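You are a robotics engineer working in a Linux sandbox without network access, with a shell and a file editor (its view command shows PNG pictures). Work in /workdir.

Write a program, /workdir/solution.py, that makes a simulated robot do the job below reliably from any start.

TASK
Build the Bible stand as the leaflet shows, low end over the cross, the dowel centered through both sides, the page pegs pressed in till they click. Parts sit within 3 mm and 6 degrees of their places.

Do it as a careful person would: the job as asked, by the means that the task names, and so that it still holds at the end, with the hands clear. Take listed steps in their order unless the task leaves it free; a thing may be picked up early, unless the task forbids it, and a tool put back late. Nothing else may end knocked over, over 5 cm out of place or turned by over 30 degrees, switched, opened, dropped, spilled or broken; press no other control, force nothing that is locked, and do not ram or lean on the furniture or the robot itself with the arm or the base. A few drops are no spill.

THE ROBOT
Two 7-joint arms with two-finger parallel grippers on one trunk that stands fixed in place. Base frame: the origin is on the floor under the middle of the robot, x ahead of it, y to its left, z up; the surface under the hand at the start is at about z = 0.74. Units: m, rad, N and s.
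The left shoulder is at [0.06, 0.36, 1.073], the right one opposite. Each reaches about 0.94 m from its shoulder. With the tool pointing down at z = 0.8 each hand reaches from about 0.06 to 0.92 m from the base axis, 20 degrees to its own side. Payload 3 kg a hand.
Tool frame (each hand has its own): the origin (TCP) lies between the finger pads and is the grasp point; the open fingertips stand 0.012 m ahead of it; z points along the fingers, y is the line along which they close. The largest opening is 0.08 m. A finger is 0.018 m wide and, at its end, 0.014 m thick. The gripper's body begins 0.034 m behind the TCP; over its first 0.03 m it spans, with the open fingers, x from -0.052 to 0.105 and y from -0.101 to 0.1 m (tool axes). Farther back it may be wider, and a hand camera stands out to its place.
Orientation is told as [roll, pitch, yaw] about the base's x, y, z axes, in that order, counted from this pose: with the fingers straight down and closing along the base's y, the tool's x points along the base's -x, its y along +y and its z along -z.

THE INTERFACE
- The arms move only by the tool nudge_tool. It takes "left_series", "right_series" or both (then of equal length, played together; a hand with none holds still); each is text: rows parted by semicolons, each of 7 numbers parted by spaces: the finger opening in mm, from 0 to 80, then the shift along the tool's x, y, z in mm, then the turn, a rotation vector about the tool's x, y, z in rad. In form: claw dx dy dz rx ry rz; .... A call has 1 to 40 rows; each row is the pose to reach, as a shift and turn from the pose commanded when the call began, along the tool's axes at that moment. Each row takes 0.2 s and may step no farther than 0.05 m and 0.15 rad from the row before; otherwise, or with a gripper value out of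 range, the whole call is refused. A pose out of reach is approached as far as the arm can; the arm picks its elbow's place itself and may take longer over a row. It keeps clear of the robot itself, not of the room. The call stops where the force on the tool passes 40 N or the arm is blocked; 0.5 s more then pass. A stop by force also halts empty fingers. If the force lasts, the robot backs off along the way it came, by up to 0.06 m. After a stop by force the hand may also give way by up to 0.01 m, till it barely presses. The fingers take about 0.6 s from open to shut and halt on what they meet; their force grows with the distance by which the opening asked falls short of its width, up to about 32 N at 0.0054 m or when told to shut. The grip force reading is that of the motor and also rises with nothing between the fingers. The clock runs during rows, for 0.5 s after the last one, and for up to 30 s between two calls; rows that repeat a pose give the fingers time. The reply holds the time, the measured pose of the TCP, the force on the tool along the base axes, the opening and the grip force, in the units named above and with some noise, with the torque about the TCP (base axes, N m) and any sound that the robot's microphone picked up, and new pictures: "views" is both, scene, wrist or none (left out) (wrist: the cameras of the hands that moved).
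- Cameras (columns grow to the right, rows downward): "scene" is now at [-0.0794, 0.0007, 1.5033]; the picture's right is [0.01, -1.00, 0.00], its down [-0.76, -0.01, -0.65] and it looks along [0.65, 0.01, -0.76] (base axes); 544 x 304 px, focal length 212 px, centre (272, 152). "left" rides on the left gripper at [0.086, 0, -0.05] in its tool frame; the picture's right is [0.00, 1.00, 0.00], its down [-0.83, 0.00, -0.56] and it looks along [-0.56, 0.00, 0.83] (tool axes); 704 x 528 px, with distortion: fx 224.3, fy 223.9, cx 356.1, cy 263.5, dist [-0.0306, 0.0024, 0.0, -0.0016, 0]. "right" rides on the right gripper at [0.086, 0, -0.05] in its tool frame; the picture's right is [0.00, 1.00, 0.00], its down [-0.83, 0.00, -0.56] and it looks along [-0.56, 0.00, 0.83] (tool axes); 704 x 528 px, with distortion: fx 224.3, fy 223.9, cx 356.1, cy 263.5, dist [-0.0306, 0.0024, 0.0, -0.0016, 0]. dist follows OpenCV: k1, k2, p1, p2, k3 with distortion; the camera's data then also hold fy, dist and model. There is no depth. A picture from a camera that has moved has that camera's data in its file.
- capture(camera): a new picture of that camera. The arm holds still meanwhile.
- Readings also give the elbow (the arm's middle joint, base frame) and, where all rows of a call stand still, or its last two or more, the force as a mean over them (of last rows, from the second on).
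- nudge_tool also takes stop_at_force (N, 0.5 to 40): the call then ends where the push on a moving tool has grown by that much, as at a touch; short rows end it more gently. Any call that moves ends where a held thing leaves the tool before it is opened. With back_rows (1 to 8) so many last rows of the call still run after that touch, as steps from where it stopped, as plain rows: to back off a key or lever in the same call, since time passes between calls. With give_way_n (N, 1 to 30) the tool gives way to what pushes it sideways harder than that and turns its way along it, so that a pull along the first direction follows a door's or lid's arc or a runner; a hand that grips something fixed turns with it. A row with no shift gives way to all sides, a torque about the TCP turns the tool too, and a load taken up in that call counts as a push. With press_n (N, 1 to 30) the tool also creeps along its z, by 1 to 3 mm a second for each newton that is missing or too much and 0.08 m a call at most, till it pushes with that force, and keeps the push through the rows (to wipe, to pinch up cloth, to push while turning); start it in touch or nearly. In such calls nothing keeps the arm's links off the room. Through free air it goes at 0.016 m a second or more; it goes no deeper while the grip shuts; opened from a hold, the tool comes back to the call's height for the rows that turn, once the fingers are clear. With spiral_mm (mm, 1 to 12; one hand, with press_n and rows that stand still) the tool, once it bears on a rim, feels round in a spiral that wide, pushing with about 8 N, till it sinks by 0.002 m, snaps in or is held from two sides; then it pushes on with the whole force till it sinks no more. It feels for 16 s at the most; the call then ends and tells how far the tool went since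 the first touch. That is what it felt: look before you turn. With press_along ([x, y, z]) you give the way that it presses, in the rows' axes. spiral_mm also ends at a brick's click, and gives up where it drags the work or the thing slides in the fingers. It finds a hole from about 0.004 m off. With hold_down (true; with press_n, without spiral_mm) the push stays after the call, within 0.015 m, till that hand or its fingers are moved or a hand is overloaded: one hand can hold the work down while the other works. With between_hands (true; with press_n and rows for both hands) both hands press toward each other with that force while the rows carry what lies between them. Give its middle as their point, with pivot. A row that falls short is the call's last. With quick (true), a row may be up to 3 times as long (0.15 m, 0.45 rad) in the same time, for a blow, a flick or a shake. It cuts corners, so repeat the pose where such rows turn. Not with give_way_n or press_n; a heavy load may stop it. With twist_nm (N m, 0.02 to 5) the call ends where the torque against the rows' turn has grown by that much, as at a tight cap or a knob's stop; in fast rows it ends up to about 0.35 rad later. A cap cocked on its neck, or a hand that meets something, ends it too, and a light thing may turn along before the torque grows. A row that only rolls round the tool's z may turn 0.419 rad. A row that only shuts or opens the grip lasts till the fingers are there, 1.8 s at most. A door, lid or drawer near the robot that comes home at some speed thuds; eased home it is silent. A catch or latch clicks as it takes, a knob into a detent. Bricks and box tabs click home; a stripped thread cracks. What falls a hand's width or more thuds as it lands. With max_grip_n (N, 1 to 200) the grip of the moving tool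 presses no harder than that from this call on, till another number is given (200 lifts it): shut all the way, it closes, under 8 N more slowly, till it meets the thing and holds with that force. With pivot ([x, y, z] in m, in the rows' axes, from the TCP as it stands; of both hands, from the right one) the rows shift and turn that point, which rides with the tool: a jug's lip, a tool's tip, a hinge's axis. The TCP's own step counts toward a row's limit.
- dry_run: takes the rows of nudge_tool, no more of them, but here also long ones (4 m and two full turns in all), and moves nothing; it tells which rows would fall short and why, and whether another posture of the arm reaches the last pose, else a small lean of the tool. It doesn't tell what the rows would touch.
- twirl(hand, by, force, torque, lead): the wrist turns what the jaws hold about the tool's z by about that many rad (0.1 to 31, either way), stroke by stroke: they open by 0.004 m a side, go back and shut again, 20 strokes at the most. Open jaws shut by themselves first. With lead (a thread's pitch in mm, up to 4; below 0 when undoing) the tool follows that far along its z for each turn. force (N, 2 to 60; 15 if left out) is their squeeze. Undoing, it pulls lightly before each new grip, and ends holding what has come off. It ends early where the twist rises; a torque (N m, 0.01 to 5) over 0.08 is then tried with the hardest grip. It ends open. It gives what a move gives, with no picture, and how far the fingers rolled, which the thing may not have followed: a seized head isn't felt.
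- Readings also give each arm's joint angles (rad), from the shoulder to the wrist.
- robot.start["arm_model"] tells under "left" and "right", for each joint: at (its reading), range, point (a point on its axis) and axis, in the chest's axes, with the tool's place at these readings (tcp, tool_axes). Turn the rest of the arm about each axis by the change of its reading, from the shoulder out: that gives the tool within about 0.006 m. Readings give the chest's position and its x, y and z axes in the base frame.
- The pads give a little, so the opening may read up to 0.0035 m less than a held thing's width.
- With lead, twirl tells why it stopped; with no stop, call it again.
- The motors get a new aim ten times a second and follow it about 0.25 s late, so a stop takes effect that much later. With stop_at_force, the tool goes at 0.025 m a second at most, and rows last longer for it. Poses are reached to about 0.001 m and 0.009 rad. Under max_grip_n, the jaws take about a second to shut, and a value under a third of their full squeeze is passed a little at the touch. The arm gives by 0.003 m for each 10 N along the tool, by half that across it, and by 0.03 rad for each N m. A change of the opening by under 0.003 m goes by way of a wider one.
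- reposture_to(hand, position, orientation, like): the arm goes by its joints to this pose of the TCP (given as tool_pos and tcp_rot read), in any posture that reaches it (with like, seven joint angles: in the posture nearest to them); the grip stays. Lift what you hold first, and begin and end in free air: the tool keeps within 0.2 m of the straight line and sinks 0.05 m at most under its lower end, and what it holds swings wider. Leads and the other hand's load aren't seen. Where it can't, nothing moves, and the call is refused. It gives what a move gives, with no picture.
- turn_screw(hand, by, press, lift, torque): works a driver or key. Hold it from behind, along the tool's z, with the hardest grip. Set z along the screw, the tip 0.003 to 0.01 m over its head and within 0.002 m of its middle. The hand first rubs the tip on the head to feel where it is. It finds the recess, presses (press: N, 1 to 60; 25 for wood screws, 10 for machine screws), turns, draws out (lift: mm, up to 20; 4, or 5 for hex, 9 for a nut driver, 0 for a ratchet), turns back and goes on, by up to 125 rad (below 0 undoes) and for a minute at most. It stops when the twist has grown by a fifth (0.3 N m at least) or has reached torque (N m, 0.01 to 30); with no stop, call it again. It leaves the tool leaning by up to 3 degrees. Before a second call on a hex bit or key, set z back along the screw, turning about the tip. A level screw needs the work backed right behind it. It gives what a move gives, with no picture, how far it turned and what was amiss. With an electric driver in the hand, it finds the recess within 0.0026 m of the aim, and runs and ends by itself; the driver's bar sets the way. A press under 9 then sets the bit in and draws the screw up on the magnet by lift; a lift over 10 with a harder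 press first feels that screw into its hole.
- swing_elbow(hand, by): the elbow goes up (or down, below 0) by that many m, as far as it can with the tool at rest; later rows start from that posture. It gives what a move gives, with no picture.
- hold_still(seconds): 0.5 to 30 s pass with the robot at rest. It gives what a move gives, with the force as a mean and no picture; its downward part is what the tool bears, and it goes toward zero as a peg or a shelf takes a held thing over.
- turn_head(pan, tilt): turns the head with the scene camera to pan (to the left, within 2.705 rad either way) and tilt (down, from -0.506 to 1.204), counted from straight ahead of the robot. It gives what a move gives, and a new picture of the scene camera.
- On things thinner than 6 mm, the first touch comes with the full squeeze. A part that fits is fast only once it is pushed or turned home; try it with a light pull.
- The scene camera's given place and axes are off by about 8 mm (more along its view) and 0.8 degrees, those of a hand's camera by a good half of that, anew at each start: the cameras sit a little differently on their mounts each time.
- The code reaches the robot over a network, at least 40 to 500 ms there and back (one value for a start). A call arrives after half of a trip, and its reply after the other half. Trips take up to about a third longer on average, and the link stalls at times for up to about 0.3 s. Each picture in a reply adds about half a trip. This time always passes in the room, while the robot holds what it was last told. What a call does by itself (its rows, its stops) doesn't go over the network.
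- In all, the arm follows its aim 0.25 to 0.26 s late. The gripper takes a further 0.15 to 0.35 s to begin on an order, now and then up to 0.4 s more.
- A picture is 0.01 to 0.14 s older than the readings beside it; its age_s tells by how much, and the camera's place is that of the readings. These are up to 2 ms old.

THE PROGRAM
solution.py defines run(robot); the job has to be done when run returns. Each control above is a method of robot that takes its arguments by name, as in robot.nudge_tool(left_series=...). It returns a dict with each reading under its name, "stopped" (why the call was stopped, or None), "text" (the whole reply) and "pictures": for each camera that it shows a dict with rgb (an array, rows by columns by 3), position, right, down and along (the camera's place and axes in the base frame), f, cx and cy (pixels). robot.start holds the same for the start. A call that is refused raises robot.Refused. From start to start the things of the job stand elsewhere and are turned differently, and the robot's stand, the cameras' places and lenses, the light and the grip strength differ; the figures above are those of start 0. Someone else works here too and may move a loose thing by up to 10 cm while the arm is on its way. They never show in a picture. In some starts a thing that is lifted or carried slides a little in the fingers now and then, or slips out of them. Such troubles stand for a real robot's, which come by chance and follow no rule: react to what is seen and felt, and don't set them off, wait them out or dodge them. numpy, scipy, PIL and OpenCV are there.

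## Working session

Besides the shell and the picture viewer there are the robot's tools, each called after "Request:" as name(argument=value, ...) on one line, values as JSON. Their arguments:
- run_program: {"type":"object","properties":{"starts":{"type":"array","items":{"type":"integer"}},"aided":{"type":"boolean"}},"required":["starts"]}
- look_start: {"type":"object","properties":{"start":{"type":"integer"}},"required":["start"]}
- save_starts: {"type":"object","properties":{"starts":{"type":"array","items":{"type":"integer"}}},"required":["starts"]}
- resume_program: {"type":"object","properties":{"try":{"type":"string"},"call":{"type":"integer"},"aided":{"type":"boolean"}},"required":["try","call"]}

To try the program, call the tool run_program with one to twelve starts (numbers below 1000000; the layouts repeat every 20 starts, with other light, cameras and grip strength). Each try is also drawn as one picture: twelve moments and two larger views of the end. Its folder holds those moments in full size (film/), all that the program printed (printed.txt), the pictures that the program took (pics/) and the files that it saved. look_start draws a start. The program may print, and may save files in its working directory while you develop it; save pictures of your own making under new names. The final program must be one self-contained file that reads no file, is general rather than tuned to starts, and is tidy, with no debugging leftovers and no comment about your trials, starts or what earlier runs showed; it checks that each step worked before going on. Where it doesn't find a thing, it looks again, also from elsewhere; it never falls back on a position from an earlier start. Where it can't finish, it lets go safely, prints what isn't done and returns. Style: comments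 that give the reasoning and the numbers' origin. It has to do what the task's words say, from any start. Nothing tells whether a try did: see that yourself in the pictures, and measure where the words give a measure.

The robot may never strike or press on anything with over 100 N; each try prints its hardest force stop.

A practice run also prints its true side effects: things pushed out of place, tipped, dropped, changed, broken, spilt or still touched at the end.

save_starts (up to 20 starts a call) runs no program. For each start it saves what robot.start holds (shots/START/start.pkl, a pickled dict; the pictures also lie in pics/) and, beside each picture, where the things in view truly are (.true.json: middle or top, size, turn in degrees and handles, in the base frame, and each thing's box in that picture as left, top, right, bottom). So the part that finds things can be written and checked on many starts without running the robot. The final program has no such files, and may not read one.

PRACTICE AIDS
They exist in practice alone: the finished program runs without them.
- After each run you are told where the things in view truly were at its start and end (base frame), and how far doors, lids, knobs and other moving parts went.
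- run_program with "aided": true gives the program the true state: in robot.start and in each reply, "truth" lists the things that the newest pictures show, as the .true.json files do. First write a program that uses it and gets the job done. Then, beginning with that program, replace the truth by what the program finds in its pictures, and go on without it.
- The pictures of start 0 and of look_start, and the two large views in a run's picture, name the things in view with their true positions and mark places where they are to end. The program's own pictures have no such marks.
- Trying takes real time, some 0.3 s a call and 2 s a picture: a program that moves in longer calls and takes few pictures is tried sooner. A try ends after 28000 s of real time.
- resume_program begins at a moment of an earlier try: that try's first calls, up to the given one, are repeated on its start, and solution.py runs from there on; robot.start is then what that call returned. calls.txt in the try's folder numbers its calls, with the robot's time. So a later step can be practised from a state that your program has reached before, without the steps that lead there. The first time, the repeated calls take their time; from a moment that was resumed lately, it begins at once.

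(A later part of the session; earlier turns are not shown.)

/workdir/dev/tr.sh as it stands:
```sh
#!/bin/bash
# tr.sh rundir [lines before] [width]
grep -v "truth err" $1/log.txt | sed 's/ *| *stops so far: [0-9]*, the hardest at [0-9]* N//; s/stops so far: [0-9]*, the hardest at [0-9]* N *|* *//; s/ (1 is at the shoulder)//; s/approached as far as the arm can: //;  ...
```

```bash
cd /workdir; grep -h -i -A1 "left the tool\|leaves\|no longer" runs/019*/log.txt runs/02*/log.txt | cut -c1-220 | head -60; grep -h ">>> At" runs/019*/log.txt runs/02*/log.txt | sed 's/>>> At the [a-z ]*: //' | cut -c1-90 | sort | uniq -c | sort -rn
```

```text
      #353 t=719.9 nud stopped in row 4 (left hand): the held thing left the tool; the commanded pose is now the measured one
>>> At the ledge: the ledge slipped out of the fingers.
--
      #75 t=164.6 nud stopped in row 14 (right hand): the held thing left the tool; the commanded pose is now the measured one
>>> At the left side: the left arm was stopped: stopped in row 14 (right hand): the held thing left the tool; the commanded pose is now the measured one.
>>> put_down
--
      #285 t=568.8 nud stopped in row 6 (right hand): the held thing left the tool; the commanded pose is now the measured one
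>>> At the middle rail: the rail slipped out of the fingers.
--
      #331 t=538.7 nud heard: thud | stops so far: 3 | stopped in row 8 (right hand): the held thing left the tool; the commanded pose is now the measured one
>>> At the middle rail: the rail slipped out of the fingers.
--
      #45 t=108.2 nud stopped in row 7 (right hand): the held thing left the tool; the commanded pose is now the measured one
>>> At the right side: the side slipped out of the fingers.
--
      #247 t=444.6 nud stopped in row 8 (left hand): the held thing left the tool; the commanded pose is now the measured one
>>> At the middle rail: the rail slipped out of the fingers.
--
      #75 t=152.2 nud stopped in row 6 (right hand): the held thing left the tool; the commanded pose is now the measured one
>>> At the left side: the side slipped out of the fingers.
--
      #418 t=799.1 nud stopped in row 8 (right hand): the held thing left the tool; the commanded pose is now the measured one
>>> At the left peg: the peg slipped out of the fingers.
--
      #43 t=115.0 nud stopped in row 7 (right hand): the held thing left the tool; the commanded pose is now the measured one
>>> At the right side: the side slipped out of the fingers.
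--
      #258 t=501.5 nud stopped in row 1 (left hand): the held thing left the tool; the commanded pose is now the measured one
>>> At the middle rail: the left arm was stopped: stopped in row 1 (left hand): the held thing left the tool; the commanded pose is now the measured one.
      #261 t=508.7 swi left | left hand out of reach, approached as far as the arm can: row 1 | l[-0.55 -0.71  0.33  2.61  0.22  1.22 -0.37] | r[-0.14 -0.67 -0.03  2.62 -0.02  1.19 -0.15]
--
      #364 t=752.0 nud heard: thud | stopped in row 11 (left hand): the held thing left the tool; the commanded pose is now the measured one
>>> At the right peg: the peg slipped out of the fingers.
      7 there is no room to take a peg.
      6 there is no room to take a side.
      5 no ledge is to be seen.
      4 the side slipped out of the fingers.
      4 the rail slipped out of the fingers.
      4 the ledge is not where it was.
      4 no dowel is to be seen.
      3 the peg is not where it was.
      2 the right hand met something while lining up.
      2 the peg slipped out of the fingers.
      2 the middle rail does not go in.
      2 the left arm was stopped: stopped in row 4 (left hand): the force on the tool passed its l
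      2 the left arm was stopped: stopped in row 17 (left hand): the force on the tool passed its 
      2 the fingers missed the side.
      2 the fingers do not get to the peg.
      2 the dowel does not go into its hole.
      1 the side is not where it was.
      1 the right arm does not reach where it should.
      1 the rail is not where it was.
      1 the left arm was stopped: stopped in row 17 (right hand): the force on the tool passed its
      1 the left arm was stopped: stopped in row 14 (right hand): the held thing left the tool; th
      1 the left arm was stopped: stopped in row 1 (left hand): the held thing left the tool; the 
      1 the left arm does not reach where it should.
      1 the ledge slipped out of the fingers.
      1 the fingers do not get to the side.
      1 the dowel is not where it was.
      1 the dowel cannot be set in as it is held.
```

```bash
cd /workdir; grep -B14 -A6 "left the tool" runs/019*/log.txt runs/02*/log.txt | grep -v "truth err" | cut -d/ -f2- | sed 's/log.txt//' | cut -c1-200 | awk '/row 14 \(right hand\): the held|row 1 \(left hand\): the held/{f=1} {a[NR]=$0} f&&!d[NR]{for(i=NR-12;i<=NR;i++)if(!d[i]){print a[i];d[i]=1}; f=0; c=5; next} c>0{print; d[NR]=1; c--}'; grep -h -B3 "left the tool" runs/019*/log.txt runs/02*/log.txt | grep "slide\|carried\|fingers" | cut -c1-150
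```

```text
019_start15/-  locate #56 plinth+0 v[21, 22] sup 0.76/0.76 n 591 x [ 0.02  0.46 -0.  ] [-0.    0.    0.11] at [490.84  32.39 762.  ] [-0.    0.   -3.56]
019_start15/-  locate #56 side+0 v[21, 22] sup 0.67 n 593 x [ 0.23 -0.33  0.59] [-0.05 -0.2   0.02] seat [ 0.23 -0.33  0.59] [-0.05 -0.2   0.02]
019_start15/-== left side  (call 56, t=125) wall 286 cpu 43
019_start15/-  pick 0.1s right side tcp [ 464.84 -160.22  825.14] ypr [ -5.51 -31.07   0.05] held at [ 8.   0.  66.4] cost 0.0 open 18 crowd 0.0
019_start15/-  locate #61 side+0 v[23] sup 0.67/0.67 n 220 x [-0.34 -0.07 -0.14] [0.   0.   0.28] seat [ -22.24 -258.63   -3.4 ] [ 0.04 -0.06 -1.64]
019_start15/-  locate #63 side+0 v[23, 24] sup 0.65/0.66 n 449 x [0.27 0.18 0.04] [ 0.03 -0.01  0.01] seat [ -21.98 -258.41   -3.36] [ 0.07 -0.07 -1.64]
019_start15/-    settle #64 calls=1 miss [-0.64  0.11  0.06] [-0.28 -0.75  0.41]
019_start15/-    slide #65 right asked [ 16.06  -1.48 -25.75] went [ 15.5  -1.2 -25.4] stop False F [ 0.24 -0.27 -0.29] w 18.6
019_start15/-    settle #70 calls=5 miss [ 0.54 -0.22  0.25] [-0.28 -0.75  0.41]
019_start15/-    fingers #71 right 0 w 8.8 F [-0.07 -0.05 -0.12]
019_start15/-    slide #72 right asked [ 0.  0. 30.] went [-0.5  1.5 30.1] stop False F [-0.03 -0.12 -0.54] w 8.8
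019_start15/-    carried #74 right at 0.98
019_start15/:      #75 t=164.6 nud stopped in row 14 (right hand): the held thing left the tool; the commanded pose is now the measured one
019_start15/:>>> At the left side: the left arm was stopped: stopped in row 14 (right hand): the held thing left the tool; the commanded pose is now the measured one.
019_start15/->>> put_down
019_start15/->>> At the left side: the side slipped out of the fingers.
019_start15/-== survey  (call 79, t=177) wall 348 cpu 45
019_start15/-  review [('plinth', '0.68', True), ('side', '0.69', True)]
019_start15/-  find_all v25-38 21s missing {}
021_start34/-  locate #245 plinth+3 v[80, 81] sup 0.67/0.67 x [-0.06 -0.08 -0.  ] [ 0.   -0.   -0.07] at [526.99  35.32 762.  ] [-0.    0.    2.53]
021_start34/-  locate #245 rail+0 v[80, 81] sup 0.85 x [0.38 0.18 0.15] [0.07 0.1  0.07] seat [0.38 0.18 0.15] [0.07 0.1  0.07]
021_start34/-== middle rail  (call 245, t=463) wall 857 cpu 114
021_start34/-  pick 11.5s left rail tcp [386.73 233.61 776.87] ypr [  1.82 -29.99   1.21] held at [-85.   0.   2.] cost 13.1 open 19 crowd 0.5
021_start34/-  locate #250 rail+0 v[82] sup 0.89/0.89 x [ 0.05  0.1  -0.  ] [-0.   -0.01  0.05] seat [-204.65  -67.2   -77.73] [ 1.04 -0.01 90.13]
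021_start34/-    slide #251 left asked [  2.21  -1.09 -61.57] went [  2.8  -3.2 -63.1] stop False F [-0.25  0.34  0.05] w 19.2
021_start34/-  locate #252 rail+0 v[82, 83] sup 0.87/0.87 x [ 0.06 -0.01 -0.05] [-0.02 -0.04  0.04] seat [-204.65  -67.15  -77.78] [ 1.02 -0.05 90.17]
021_start34/-    settle #253 calls=1 miss [ 0.36  0.25 -0.31] [ 2.81  2.42 -2.94]
021_start34/-    slide #254 left asked [ 14.63   0.87 -25.65] went [ 15.4   0.7 -24.9] stop False F [-0.02  0.04 -0.24] w 19.2
021_start34/-    settle #255 calls=1 miss [-0.13 -0.37 -0.25] [ 2.81  2.42 -2.94]
021_start34/-    fingers #256 left 0 w 8.3 F [-0.08  0.09 -0.22]
021_start34/->>> At the middle rail: the rail slipped out of the fingers.
021_start34/:      #258 t=501.5 nud stopped in row 1 (left hand): the held thing left the tool; the commanded pose is now the measured one
021_start34/:>>> At the middle rail: the left arm was stopped: stopped in row 1 (left hand): the held thing left the tool; the commanded pose is now the measured one.
021_start34/-      #261 t=508.7 swi left | left hand out of reach, approached as far as the arm can: row 1 | l[-0.55 -0.71  0.33  2.61  0.22  1.22 -0.37] | r[-0.14 -0.67 -0.03  2.62 -0.02  1.19 -0.15]
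021_start34/-      #262 t=510.1 rep left | l[-0.17 -0.67 -0.01  2.62 -0.01  1.19 -0.17] | r[-0.14 -0.67 -0.03  2.62 -0.02  1.19 -0.15]
021_start34/-== survey  (call 262, t=510) wall 922 cpu 126
021_start34/-  review [('plinth', '0.84', True), ('side', '0.72', True), ('side', '0.69', True), ('rail', '0.86', True), ('dowel', '0.67', True)]
021_start34/-  find_all v84-97 14s missing {}
    fingers #350 left 0 w 12.2 F [0.12 0.16 0.19]
    slide #351 left asked [ 0.  0. 30.] went [ 0.4  0.  29.5] stop False F [ 0.2  -0.1  -0.55] w 11.2
    fingers #71 right 0 w 8.8 F [-0.07 -0.05 -0.12]
    slide #72 right asked [ 0.  0. 30.] went [-0.5  1.5 30.1] stop False F [-0.03 -0.12 -0.54] w 8.8
    carried #74 right at 0.98
    fingers #282 right 0 w 8.6 F [-0.02  0.14 -0.06]
    slide #283 right asked [ 0.  0. 30.] went [ 0.2 -1.2 30.8] stop False F [ 0.09 -0.25 -0.01] w 8.6
    fingers #328 right 0 w 8.2 F [-0.19 -0.21 -0.08]
    slide #329 right asked [ 0.  0. 30.] went [ 0.1 -0.6 30. ] stop False F [ 0.22 -0.02  0.  ] w 8.2
    fingers #42 right 0 w 8.8 F [ 0.08 -0.13  0.04]
    slide #43 right asked [ 0.  0. 30.] went [ 0.5  0.4 29.9] stop False F [-0.13 -0.11 -0.08] w 8.0
    slide #245 left asked [  7.41   0.53 -29.14] went [  7.1   0.5 -29.5] stop False F [ 0.   -0.06  0.06] w 18.0
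    fingers #246 left 0 w 8.3 F [ 0.08 -0.12  0.14]
    fingers #72 right 0 w 8.6 F [ 0.02 -0.13  0.05]
    slide #73 right asked [ 0.  0. 30.] went [-0.1 -0.3 30. ] stop False F [ 0.13 -0.13 -0.87] w 8.6
    slide #414 right asked [  0.42  -0.25 -29.91] went [  1.2  -0.3 -29.6] stop False F [-0.15  0.26 -0.03] w 27.4
    fingers #417 right 0 w 11.2 F [-0.08  0.25  0.08]
    fingers #40 right 0 w 8.9 F [ 0.02  0.25 -0.18]
    slide #41 right asked [ 0.  0. 30.] went [-0.3  1.1 29.3] stop False F [ 0.15  0.02 -0.55] w 8.9
    fingers #256 left 0 w 8.3 F [-0.08  0.09 -0.22]
>>> At the middle rail: the rail slipped out of the fingers.
    fingers #361 left 0 w 11.2 F [-0.09 -0.1   0.14]
    slide #362 left asked [ 0.  0. 30.] went [-1.   0.1 30.4] stop False F [0.15 0.14 0.16] w 11.2
```

```bash
cd /workdir; for r in 27 30; do echo "### $r"; sed -n '/== dowel/,/== low rail/p' runs/021_start$r/log.txt | grep -v "truth err\|plinth+\|settle" | cut -c1-210 | head -42; done
```

```text
### 27
== dowel  (call 293, t=640) wall 1380 cpu 443
  pick 2.1s right dowel tcp [ 433.37 -102.44  765.14] ypr [87.7  -5.48 -1.15] held at [ -8.08   0.   -81.2 ] cost 0.0 open 22 crowd 0.0
  locate #298 dowel+0 v[107] sup 0.64/0.65 x [ 0.33 -0.19 -0.01] [ 0.03 -0.   -0.07] seat [  4.04 170.04  65.05] [-0.1   0.49 10.85]
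    slide #299 right asked [ -0.71   1.83 -59.75] went [ -2.5   1.  -59.8] stop False F [-0.31 -0.28  0.18] w 21.8
  locate #300 dowel+0 v[107, 108] sup 0.66/0.66 x [-0.35  0.04 -0.05] [ 0.04 -0.    0.15] seat [  4.02 170.39  65.08] [-0.24  0.45 10.85]
    slide #302 right asked [  1.17   2.71 -29.92] went [  1.1   2.1 -29.7] stop False F [ 0.03 -0.11 -0.05] w 21.8
    fingers #304 right 0 w 8.6 F [-0.07 -0.03  0.05]
    slide #305 right asked [ 0.  0. 30.] went [ 0.   1.7 29.6] stop False F [ 0.03 -0.17 -0.1 ] w 8.6
    carried #307 right at 0.94
  locate #312 dowel+0 v[109, 110, 111] sup 0.79/0.79/0.79/0.62/0.79/0.79 x [ 0.45 -0.16 -0.52] [ 0.01 -0.26 -0.08] seat [  -2.14    1.81 -177.85] [ 0.17 -0.36 -0.16]
    slide #317 right asked [0.41 9.31 0.  ] went [ 0.2  8.9 -0.2] stop False F [ 0.15 -0.04  0.28] w 8.6
  locate #322 dowel+0 v[112, 113, 114] sup 0.80/0.80/0.80/0.70/0.79/0.80 x [ 0.14  0.02 -0.35] [-0.01 -0.01 -0.03] seat [  -0.85    0.07 -152.55] [-0.15  0.1  -0.17]
    slide #323 right asked [ 2.83 59.93  0.  ] went [ 2.9 59.6  0.1] stop False F [ 0.03 -0.16 -0.21] w 8.6
  locate #328 dowel+0 v[115, 116, 117] sup 0.66/0.67/0.67/0.53/0.45/0.46 x [-1.43  0.    1.45] [ 0.01 -0.43  0.07] seat [ -0.46  -0.5  -90.95] [-0.15 -0.35 -0.05]
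    slide #329 right asked [ 2.17 44.9   0.  ] went [ 1.9 44.4  0. ] stop False F [-0.16  0.09 -0.15] w 8.6
  locate #334 dowel+0 v[118, 119, 120] sup 0.74/0.74/0.74/0.37/0.65/0.74 x [-0.38 -0.05  0.63] [ 0.02 -0.12  0.11] seat [ -0.17  -0.62 -45.57] [-0.03 -0.47 -0.06]
    fingers #335 right 19 w 18.8 F [ 0.1  -0.06 -0.14]
  locate #341 dowel+0 v[121, 122, 123] sup 0.34/0.69 x [-0.07  0.05 -0.39] [-1.37  6.83  0.  ] seat [  2.08  -0.01 -45.87] [-1.47  6.34 -0.13]
    slide #347 right asked [  5.54  -4.07 -29.52] went [  5.5  -3.9 -29.1] stop False F [-0.06 -0.09  0.21] w 21.7
    fingers #348 right 0 w 8.9 F [ 0.07 -0.15  0.15]
      #349 t=743.8 nud left hand out of reach, approached as far as the arm can: row 4 (row 4: the arm would meet the other arm; short by 0.009 m and 0.052 rad) | l[-0.18  0.08  0.88  2.55 -0.57  0.19  0.65] | 
  locate #353 dowel+0 v[124, 125, 126] sup 0.67/0.67/0.63/0.67/0.62/0.64 x [0.49 0.05 0.16] [-0.   -0.46  0.18] seat [  1.76   0.16 -45.83] [-1.26  5.86 -0.33]
    slide #357 right asked [ 0.52 10.26  0.  ] went [0.1 9.6 0.1] stop False F [ 0.15 -2.12  0.93] w 8.9
      #358 t=755.5 nud left hand out of reach, approached as far as the arm can: row 4 (row 4: the arm would meet the other arm; short by 0.011 m and 0.07 rad) | l[-0.19  0.09  0.88  2.56 -0.6   0.17  0.65] | r
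  locate #362 dowel+0 v[127, 128, 129] sup 0.67/0.67/0.73/0.61/0.45/0.64 x [ 0.1  -0.29  0.08] [ 0.02  0.2  -0.38] seat [ -0.05   0.34 -24.32] [-0.04  0.3   0.18]
    slide #363 right asked [0.19 4.45 0.  ] went [0.3 4.4 0.4] stop False F [ 0.93 -0.67  0.56] w 8.9
      #364 t=762.4 nud left hand out of reach, approached as far as the arm can: row 4 (row 4: the arm would meet the other arm; short by 0.014 m and 0.087 rad) | l[-0.2   0.08  0.89  2.56 -0.57  0.17  0.6 ] | 
  locate #368 dowel+0 v[130, 131, 132] sup 0.63/0.63/0.72/0.57/0.54/0.46 x [0.07 0.09 0.17] [-0.01 -0.02  0.06] seat [ -0.2    0.16 -20.02] [0.18 0.26 0.19]
    fingers #369 right 19 w 18.9 F [ 0.06  0.03 -0.01]
      #371 t=771.5 nud left hand out of reach, approached as far as the arm can: row 4 (row 4: the arm would meet the other arm; short by 0.016 m and 0.087 rad) | l[-1.01 -0.2   1.87  2.57  0.55  0.17 -0.23] | 
  locate #375 dowel+0 v[133, 134, 135] sup 0.75/0.74 x [ 0.17 -0.28  0.06] [-0.17  0.14  0.  ] seat [  0.08   0.02 -20.02] [0.01 0.41 0.19]
    slide #379 right asked [  6.71  -0.74 -28.8 ] went [  6.6  -0.7 -28.5] stop False F [-0.27  0.02 -0.04] w 21.7
    fingers #380 right 0 w 8.7 F [ 0.19 -0.01  0.1 ]
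      #381 t=786.2 nud left hand out of reach, approached as far as the arm can: row 5 (row 5: the arm would meet the other arm; short by 0.024 m and 0.122 rad) | l[-0.15  0.11  0.87  2.52 -0.73  0.23  0.87] | 
  locate #385 dowel+0 v[136, 137, 138] sup 0.57/0.59/0.67/0.70/0.64/0.53 x [ 2.15 -0.06  0.4 ] [ 0.01 -0.47  0.05] seat [  0.07   0.15 -22.16] [-0.09  0.02  0.18]
    slide #386 right asked [ 0.87 22.14  0.  ] went [ 0.7 21.7  0.2] stop False F [ 0.33 -0.07  0.47] w 8.7
      #387 t=794.2 nud left hand out of reach, approached as far as the arm can: row 4 (row 4: the arm would meet the other arm; short by 0.013 m and 0.07 rad) | l[-0.2   0.08  0.89  2.56 -0.56  0.17  0.62] | r
  locate #391 dowel+0 v[139, 140, 141] sup 0.52/0.51/0.51/0.31/0.48/0.25 x [ 0.57 -0.02  0.23] [ 0.01 -0.72 -0.25] seat [-0.08  0.19 -0.6 ] [-0.26 -0.69  0.18]
    fingers #392 right 19 w 18.6 F [-0.03  0.05 -0.12]
      #394 t=803.8 nud left hand out of reach, approached as far as the arm can: row 4 (row 4: the arm would meet the other arm; short by 0.012 m and 0.07 rad) | l[-0.21  0.1   0.9   2.55 -0.65  0.17  0.7 ] | r
  locate #398 dowel+0 v[142, 143, 144] sup 0.62 x [0.19 0.15 1.01] [-0.04  0.07  0.  ] seat [0.19 0.15 1.01] [-0.04  0.07  0.  ]
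== low rail  (call 398, t=806) wall 1570 cpu 461
### 30
== dowel  (call 94, t=199) wall 444 cpu 48
  pick 13.7s right dowel tcp [ 478.69 -121.01  766.59] ypr [ 82.84 -25.29   7.59] held at [ -9.98   0.   -85.04] cost 10.0 open 22 crowd 0.0
  locate #100 dowel+0 v[33] sup 0.69/0.69 x [-0.07 -0.18 -0.  ] [ 0.04 -0.    0.24] seat [ -0.2  191.34 -22.41] [ 6.44 -0.3  18.87]
    slide #101 right asked [ -1.33  -0.93 -60.4 ] went [ -2.3  -1.3 -62.2] stop False F [-0.04  0.21  0.03] w 21.5
  locate #102 dowel+0 v[33, 34] sup 0.62/0.62 x [-0.05  0.18  0.08] [ 0.03 -0.   -0.03] seat [ -0.29 191.36 -22.23] [ 6.47 -0.34 18.86]
    slide #105 right asked [ -2.92  12.56 -26.74] went [ -4.6  12.3 -26.2] stop False F [-0.06 -0.06  0.  ] w 21.5
    fingers #107 right 0 w 8.3 F [ 0.2  -0.32  0.17]
    slide #108 right asked [ 0.  0. 30.] went [ 0.4 -0.4 30.6] stop False F [-0.05 -0.08 -0.08] w 8.3
    carried #110 right at 0.90
  locate #115 dowel+0 v[35, 36, 37] sup 0.73/0.74/0.73/0.41/0.56/0.64 x [-0.34  0.25 -0.09] [-0.02 -0.79  0.05] seat [  -2.11    0.79 -171.55] [ 0.03 -0.88  0.17]
    slide #118 right asked [-0.52 10.12  0.  ] went [-1.  10.9 -0.1] stop False F [ 0.12  0.11 -0.23] w 8.3
  locate #123 dowel+0 v[38, 39, 40] sup 0.70/0.71/0.68/0.44/0.69/0.71 x [0.25 0.05 0.05] [-0.02 -0.34 -0.02] seat [  -0.18    0.2  -151.28] [-0.16 -0.44  0.15]
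    slide #124 right asked [-3.07 59.92  0.  ] went [-2.6 59.3  0. ] stop False F [-0.15  0.2  -0.15] w 8.3
  locate #129 dowel+0 v[41, 42, 43] sup 0.65/0.66/0.50/0.48/0.45/0.61 x [ 0.46  0.18 -0.34] [0.17 0.44 0.44] seat [  0.34  -0.68 -92.38] [0.38 0.01 0.18]
    slide #130 right asked [-2.43 46.31  0.  ] went [-2.4 46.2 -0.2] stop False F [-0.3  -0.08  0.07] w 8.3
  locate #135 dowel+0 v[44, 45, 46] sup 0.75/0.75/0.45/0.38/0.63/0.64 x [-0.87 -0.07  0.6 ] [ 0.02 -0.24  0.01] seat [  0.4   -0.98 -45.07] [ 0.39 -0.23  0.17]
    fingers #136 right 18 w 18.4 F [-0.03 -0.03  0.01]
  locate #142 dowel+0 v[47, 48, 49] sup 0.32/0.69 x [-0.27  0.24 -0.2 ] [-1.3   8.15  0.  ] seat [  2.93  -0.24 -45.57] [-0.9   7.92  0.08]
    slide #147 right asked [  6.87  -3.3  -29.29] went [  7.2  -3.3 -29.3] stop False F [-0.06  0.11 -0.08] w 22.2
    fingers #148 right 0 w 8.6 F [-0.37  0.36 -0.21]
      #149 t=321.5 nud left hand out of reach, approached as far as the arm can: row 2 (row 2: the arm would meet the other arm; short by 0.016 m and 0.087 rad) | l[ 0.09  0.02  0.43  2.58  0.51  0.19 -0.74] | 
  locate #152 dowel+0 v[50, 51, 52] sup 0.78/0.67/0.77/0.66/0.63/0.79 x [-0.    0.49 -1.27] [-0.03 -0.27  0.06] seat [  1.83   0.09 -45.95] [-0.37  7.6  -0.  ]
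    slide #156 right asked [-0.59 10.75  0.  ] went [-0.7 11.4  0.4] stop False F [-0.25 -0.15  0.22] w 8.6
      #157 t=331.8 nud left hand out of reach, approached as far as the arm can: row 1 (row 1: the arm would meet the other arm; short by 0.021 m and 0.122 rad) | l[ 0.09  0.02  0.43  2.58  0.52  0.19 -0.75] | 
  locate #160 dowel+0 v[53, 54, 55] sup 0.92/0.92/0.90/0.54/0.72/0.89 x [-0.    0.12  0.1 ] [-0.01  0.34 -0.03] seat [ -0.17   0.31 -24.21] [0.16 0.38 0.07]
    slide #161 right asked [-0.26  4.63  0.  ] went [-0.1  4.4 -0.1] stop False F [ 0.35 -0.47  0.57] w 8.6
      #162 t=336.6 nud left hand out of reach, approached as far as the arm can: row 1 (row 1: the arm would meet the other arm; short by 0.022 m and 0.122 rad) | l[ 0.09  0.02  0.43  2.58  0.52  0.19 -0.75] | 
  locate #165 dowel+0 v[56, 57, 58] sup 0.81/0.65/0.81/0.28/0.39/0.94 x [-2.05 -0.22  0.06] [ 0.01  0.15 -0.13] seat [ -0.05  -0.01 -18.91] [0.53 0.76 0.12]
    fingers #166 right 19 w 18.4 F [-0.19  0.05 -0.28]
      #168 t=343.8 nud left hand out of reach, approached as far as the arm can: row 1 (row 1: the arm would meet the other arm; short by 0.023 m and 0.122 rad) | l[ 0.09  0.02  0.43  2.58  0.52  0.19 -0.75] | 
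  locate #171 dowel+0 v[59, 60, 61] sup 0.73/0.72 x [ 0.07  0.05 -0.05] [-0.1  -0.19 -0.  ] seat [ -0.13   0.14 -18.49] [0.18 0.51 0.12]
    slide #174 right asked [  6.28  -0.23 -28.72] went [  7.   -1.2 -29.5] stop False F [0.03 0.33 0.1 ] w 21.6
    fingers #177 right 0 w 8.6 F [ 0.08 -0.02 -0.08]
      #178 t=357.4 nud left hand out of reach, approached as far as the arm can: row 2 (row 2: the arm would meet the other arm; short by 0.026 m and 0.14 rad) | l[ 0.12  0.03  0.42  2.59  0.3   0.14 -0.42] | r
  locate #182 dowel+0 v[62, 63, 64] sup 0.66/0.66/0.64/0.29/0.75/0.65 x [ 4.56  0.1  -0.2 ] [-0.01 -0.31 -0.03] seat [ -0.42   0.13 -22.7 ] [ 0.02 -0.01  0.03]
    slide #183 right asked [-1.43 22.66  0.  ] went [-1.5 22.1 -0.1] stop False F [ 0.27 -0.18  0.78] w 8.6
      #184 t=365.4 nud left hand out of reach, approached as far as the arm can: row 2 (row 2: the arm would meet the other arm; short by 0.017 m and 0.087 rad) | l[ 0.08  0.    0.44  2.6   0.47  0.19 -0.7 ] | 
  locate #187 dowel+0 v[65, 66, 67] sup 0.58/0.58/0.54/0.45/0.49/0.51 x [1.27 0.14 0.08] [-0.01 -0.18 -0.17] seat [-0.14  0.22 -2.05] [-0.17 -0.19 -0.02]
    slide #188 right asked [-0.13  2.05  0.  ] went [-0.1  2.5  0. ] stop False F [-0.14 -0.01  0.1 ] w 8.6
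      #189 t=370.4 nud left hand out of reach, approached as far as the arm can: row 1 (row 1: the arm would meet the other arm; short by 0.021 m and 0.122 rad) | l[ 0.08  0.    0.44  2.6   0.47  0.2  -0.7 ] | 
  locate #192 dowel+0 v[68, 69, 70] sup 0.55/0.57/0.57/0.50/0.46/0.48 x [-0.17 -0.03  0.09] [ 0.   -0.16  0.14] seat [-0.04  0.14  0.63] [-0.01 -0.35  0.04]
    fingers #193 right 19 w 18.5 F [-0.03  0.15  0.02]
```

```bash
cd /workdir; dev/tr.sh runs/021_start27 9 260 | head -90
```

```text
      #159 t=341.3 nud right hand out of reach, row 1 (row 1: joint 6 at its end; short by 0.004 m and 0.017 rad) | l[-0.03 -0.67 -0.12  2.61 -0.08  1.2  -0.1 ] | r[ 0.06  0.28  0.1   2.92  0.01 -0.57 -0.06]
      #160 t=342.2 nud right hand out of reach, row 1 (row 1: joint 6 at its end; short by 0.005 m and 0.017 rad) | l[-0.03 -0.67 -0.12  2.61 -0.08  1.2  -0.1 ] | r[ 0.06  0.29  0.1   2.92  0.01 -0.57 -0.06]
      #161 t=343.0 nud right hand out of reach, row 1 (row 1: joint 6 at its end; short by 0.004 m and 0.017 rad) | l[-0.03 -0.67 -0.12  2.61 -0.08  1.2  -0.1 ] | r[ 0.06  0.29  0.1   2.92  0.01 -0.57 -0.06]
      #162 t=343.9 nud right hand out of reach, row 1 (row 1: joint 6 at its end; short by 0.004 m and 0.017 rad) | l[-0.03 -0.67 -0.12  2.61 -0.08  1.2  -0.1 ] | r[ 0.06  0.29  0.1   2.92  0.01 -0.57 -0.06]
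      #163 t=344.7 nud right hand out of reach, row 1 (row 1: joint 6 at its end; short by 0.004 m and 0.017 rad) | l[-0.03 -0.67 -0.12  2.61 -0.08  1.2  -0.1 ] | r[ 0.06  0.29  0.1   2.92  0.01 -0.57 -0.06]
      #164 t=345.7 nud right hand out of reach, row 1 (row 1: joint 6 at its end; short by 0.004 m and 0.017 rad) | l[-0.03 -0.67 -0.12  2.62 -0.08  1.2  -0.1 ] | r[ 0.06  0.29  0.1   2.91  0.01 -0.58 -0.06]
      #165 t=346.5 nud right hand out of reach, row 1 (row 1: joint 6 at its end; short by 0.004 m and 0.017 rad) | l[-0.03 -0.67 -0.12  2.61 -0.08  1.2  -0.1 ] | r[ 0.06  0.29  0.1   2.91  0.   -0.58 -0.06]
      #166 t=347.4 nud right hand out of reach, row 1 (row 1: joint 6 at its end; short by 0.003 m and 0.017 rad) | l[-0.03 -0.67 -0.12  2.61 -0.08  1.2  -0.1 ] | r[ 0.06  0.29  0.1   2.91  0.   -0.58 -0.06]
    settle #166 calls=14 miss [ 1.55 -0.29  2.52] [ 0.44 24.02 -2.59]
>>> At the left side: the fingers do not get to the side.
--
    settle #491 calls=1 miss [ 0.07 -0.26  0.3 ] [-0.57 -2.56 -2.94]
      #492 t=1022.0 nud stopped in row 18 (right hand): touch
    slide #492 right asked [ -0.   -0.  -27.6] went [  0.2   0.  -23. ] stop True F [-0.2 -0.9  0.2] w 8.6
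  locate #494 plinth+5 v[165, 166] sup 0.69/0.69 x [0.45 0.04 0.  ] [-0.    0.   -0.02] at [564.42 -91.44 762.  ] [-0.    0.   -2.11]
  locate #494 rail+0 v[165, 166] sup 0.85/0.86/0.86/0.86/0.86/0.50 x [-0.15 -0.12  0.33] [0.15 0.18 0.02] seat [-0.06 -0.01  0.22] [0.15 0.08 0.18]
    fingers #495 right 19 w 18.4 F [-0.18  0.03  0.2 ]
  locate #498 plinth+5 v[167, 168] sup 0.69/0.69 x [ 0.28 -0.03 -0.  ] [-0.    0.    0.07] at [564.7  -91.48 762.  ] [-0.    0.   -2.04]
  locate #498 rail+0 v[167, 168] sup 0.81 x [-0.38 -0.07 -0.17] [0.02 0.04 0.21] seat [-0.38 -0.07 -0.17] [0.02 0.04 0.21]
== ledge  (call 498, t=1028) wall 1820 cpu 504
>>> At the ledge: no ledge is to be seen.
```

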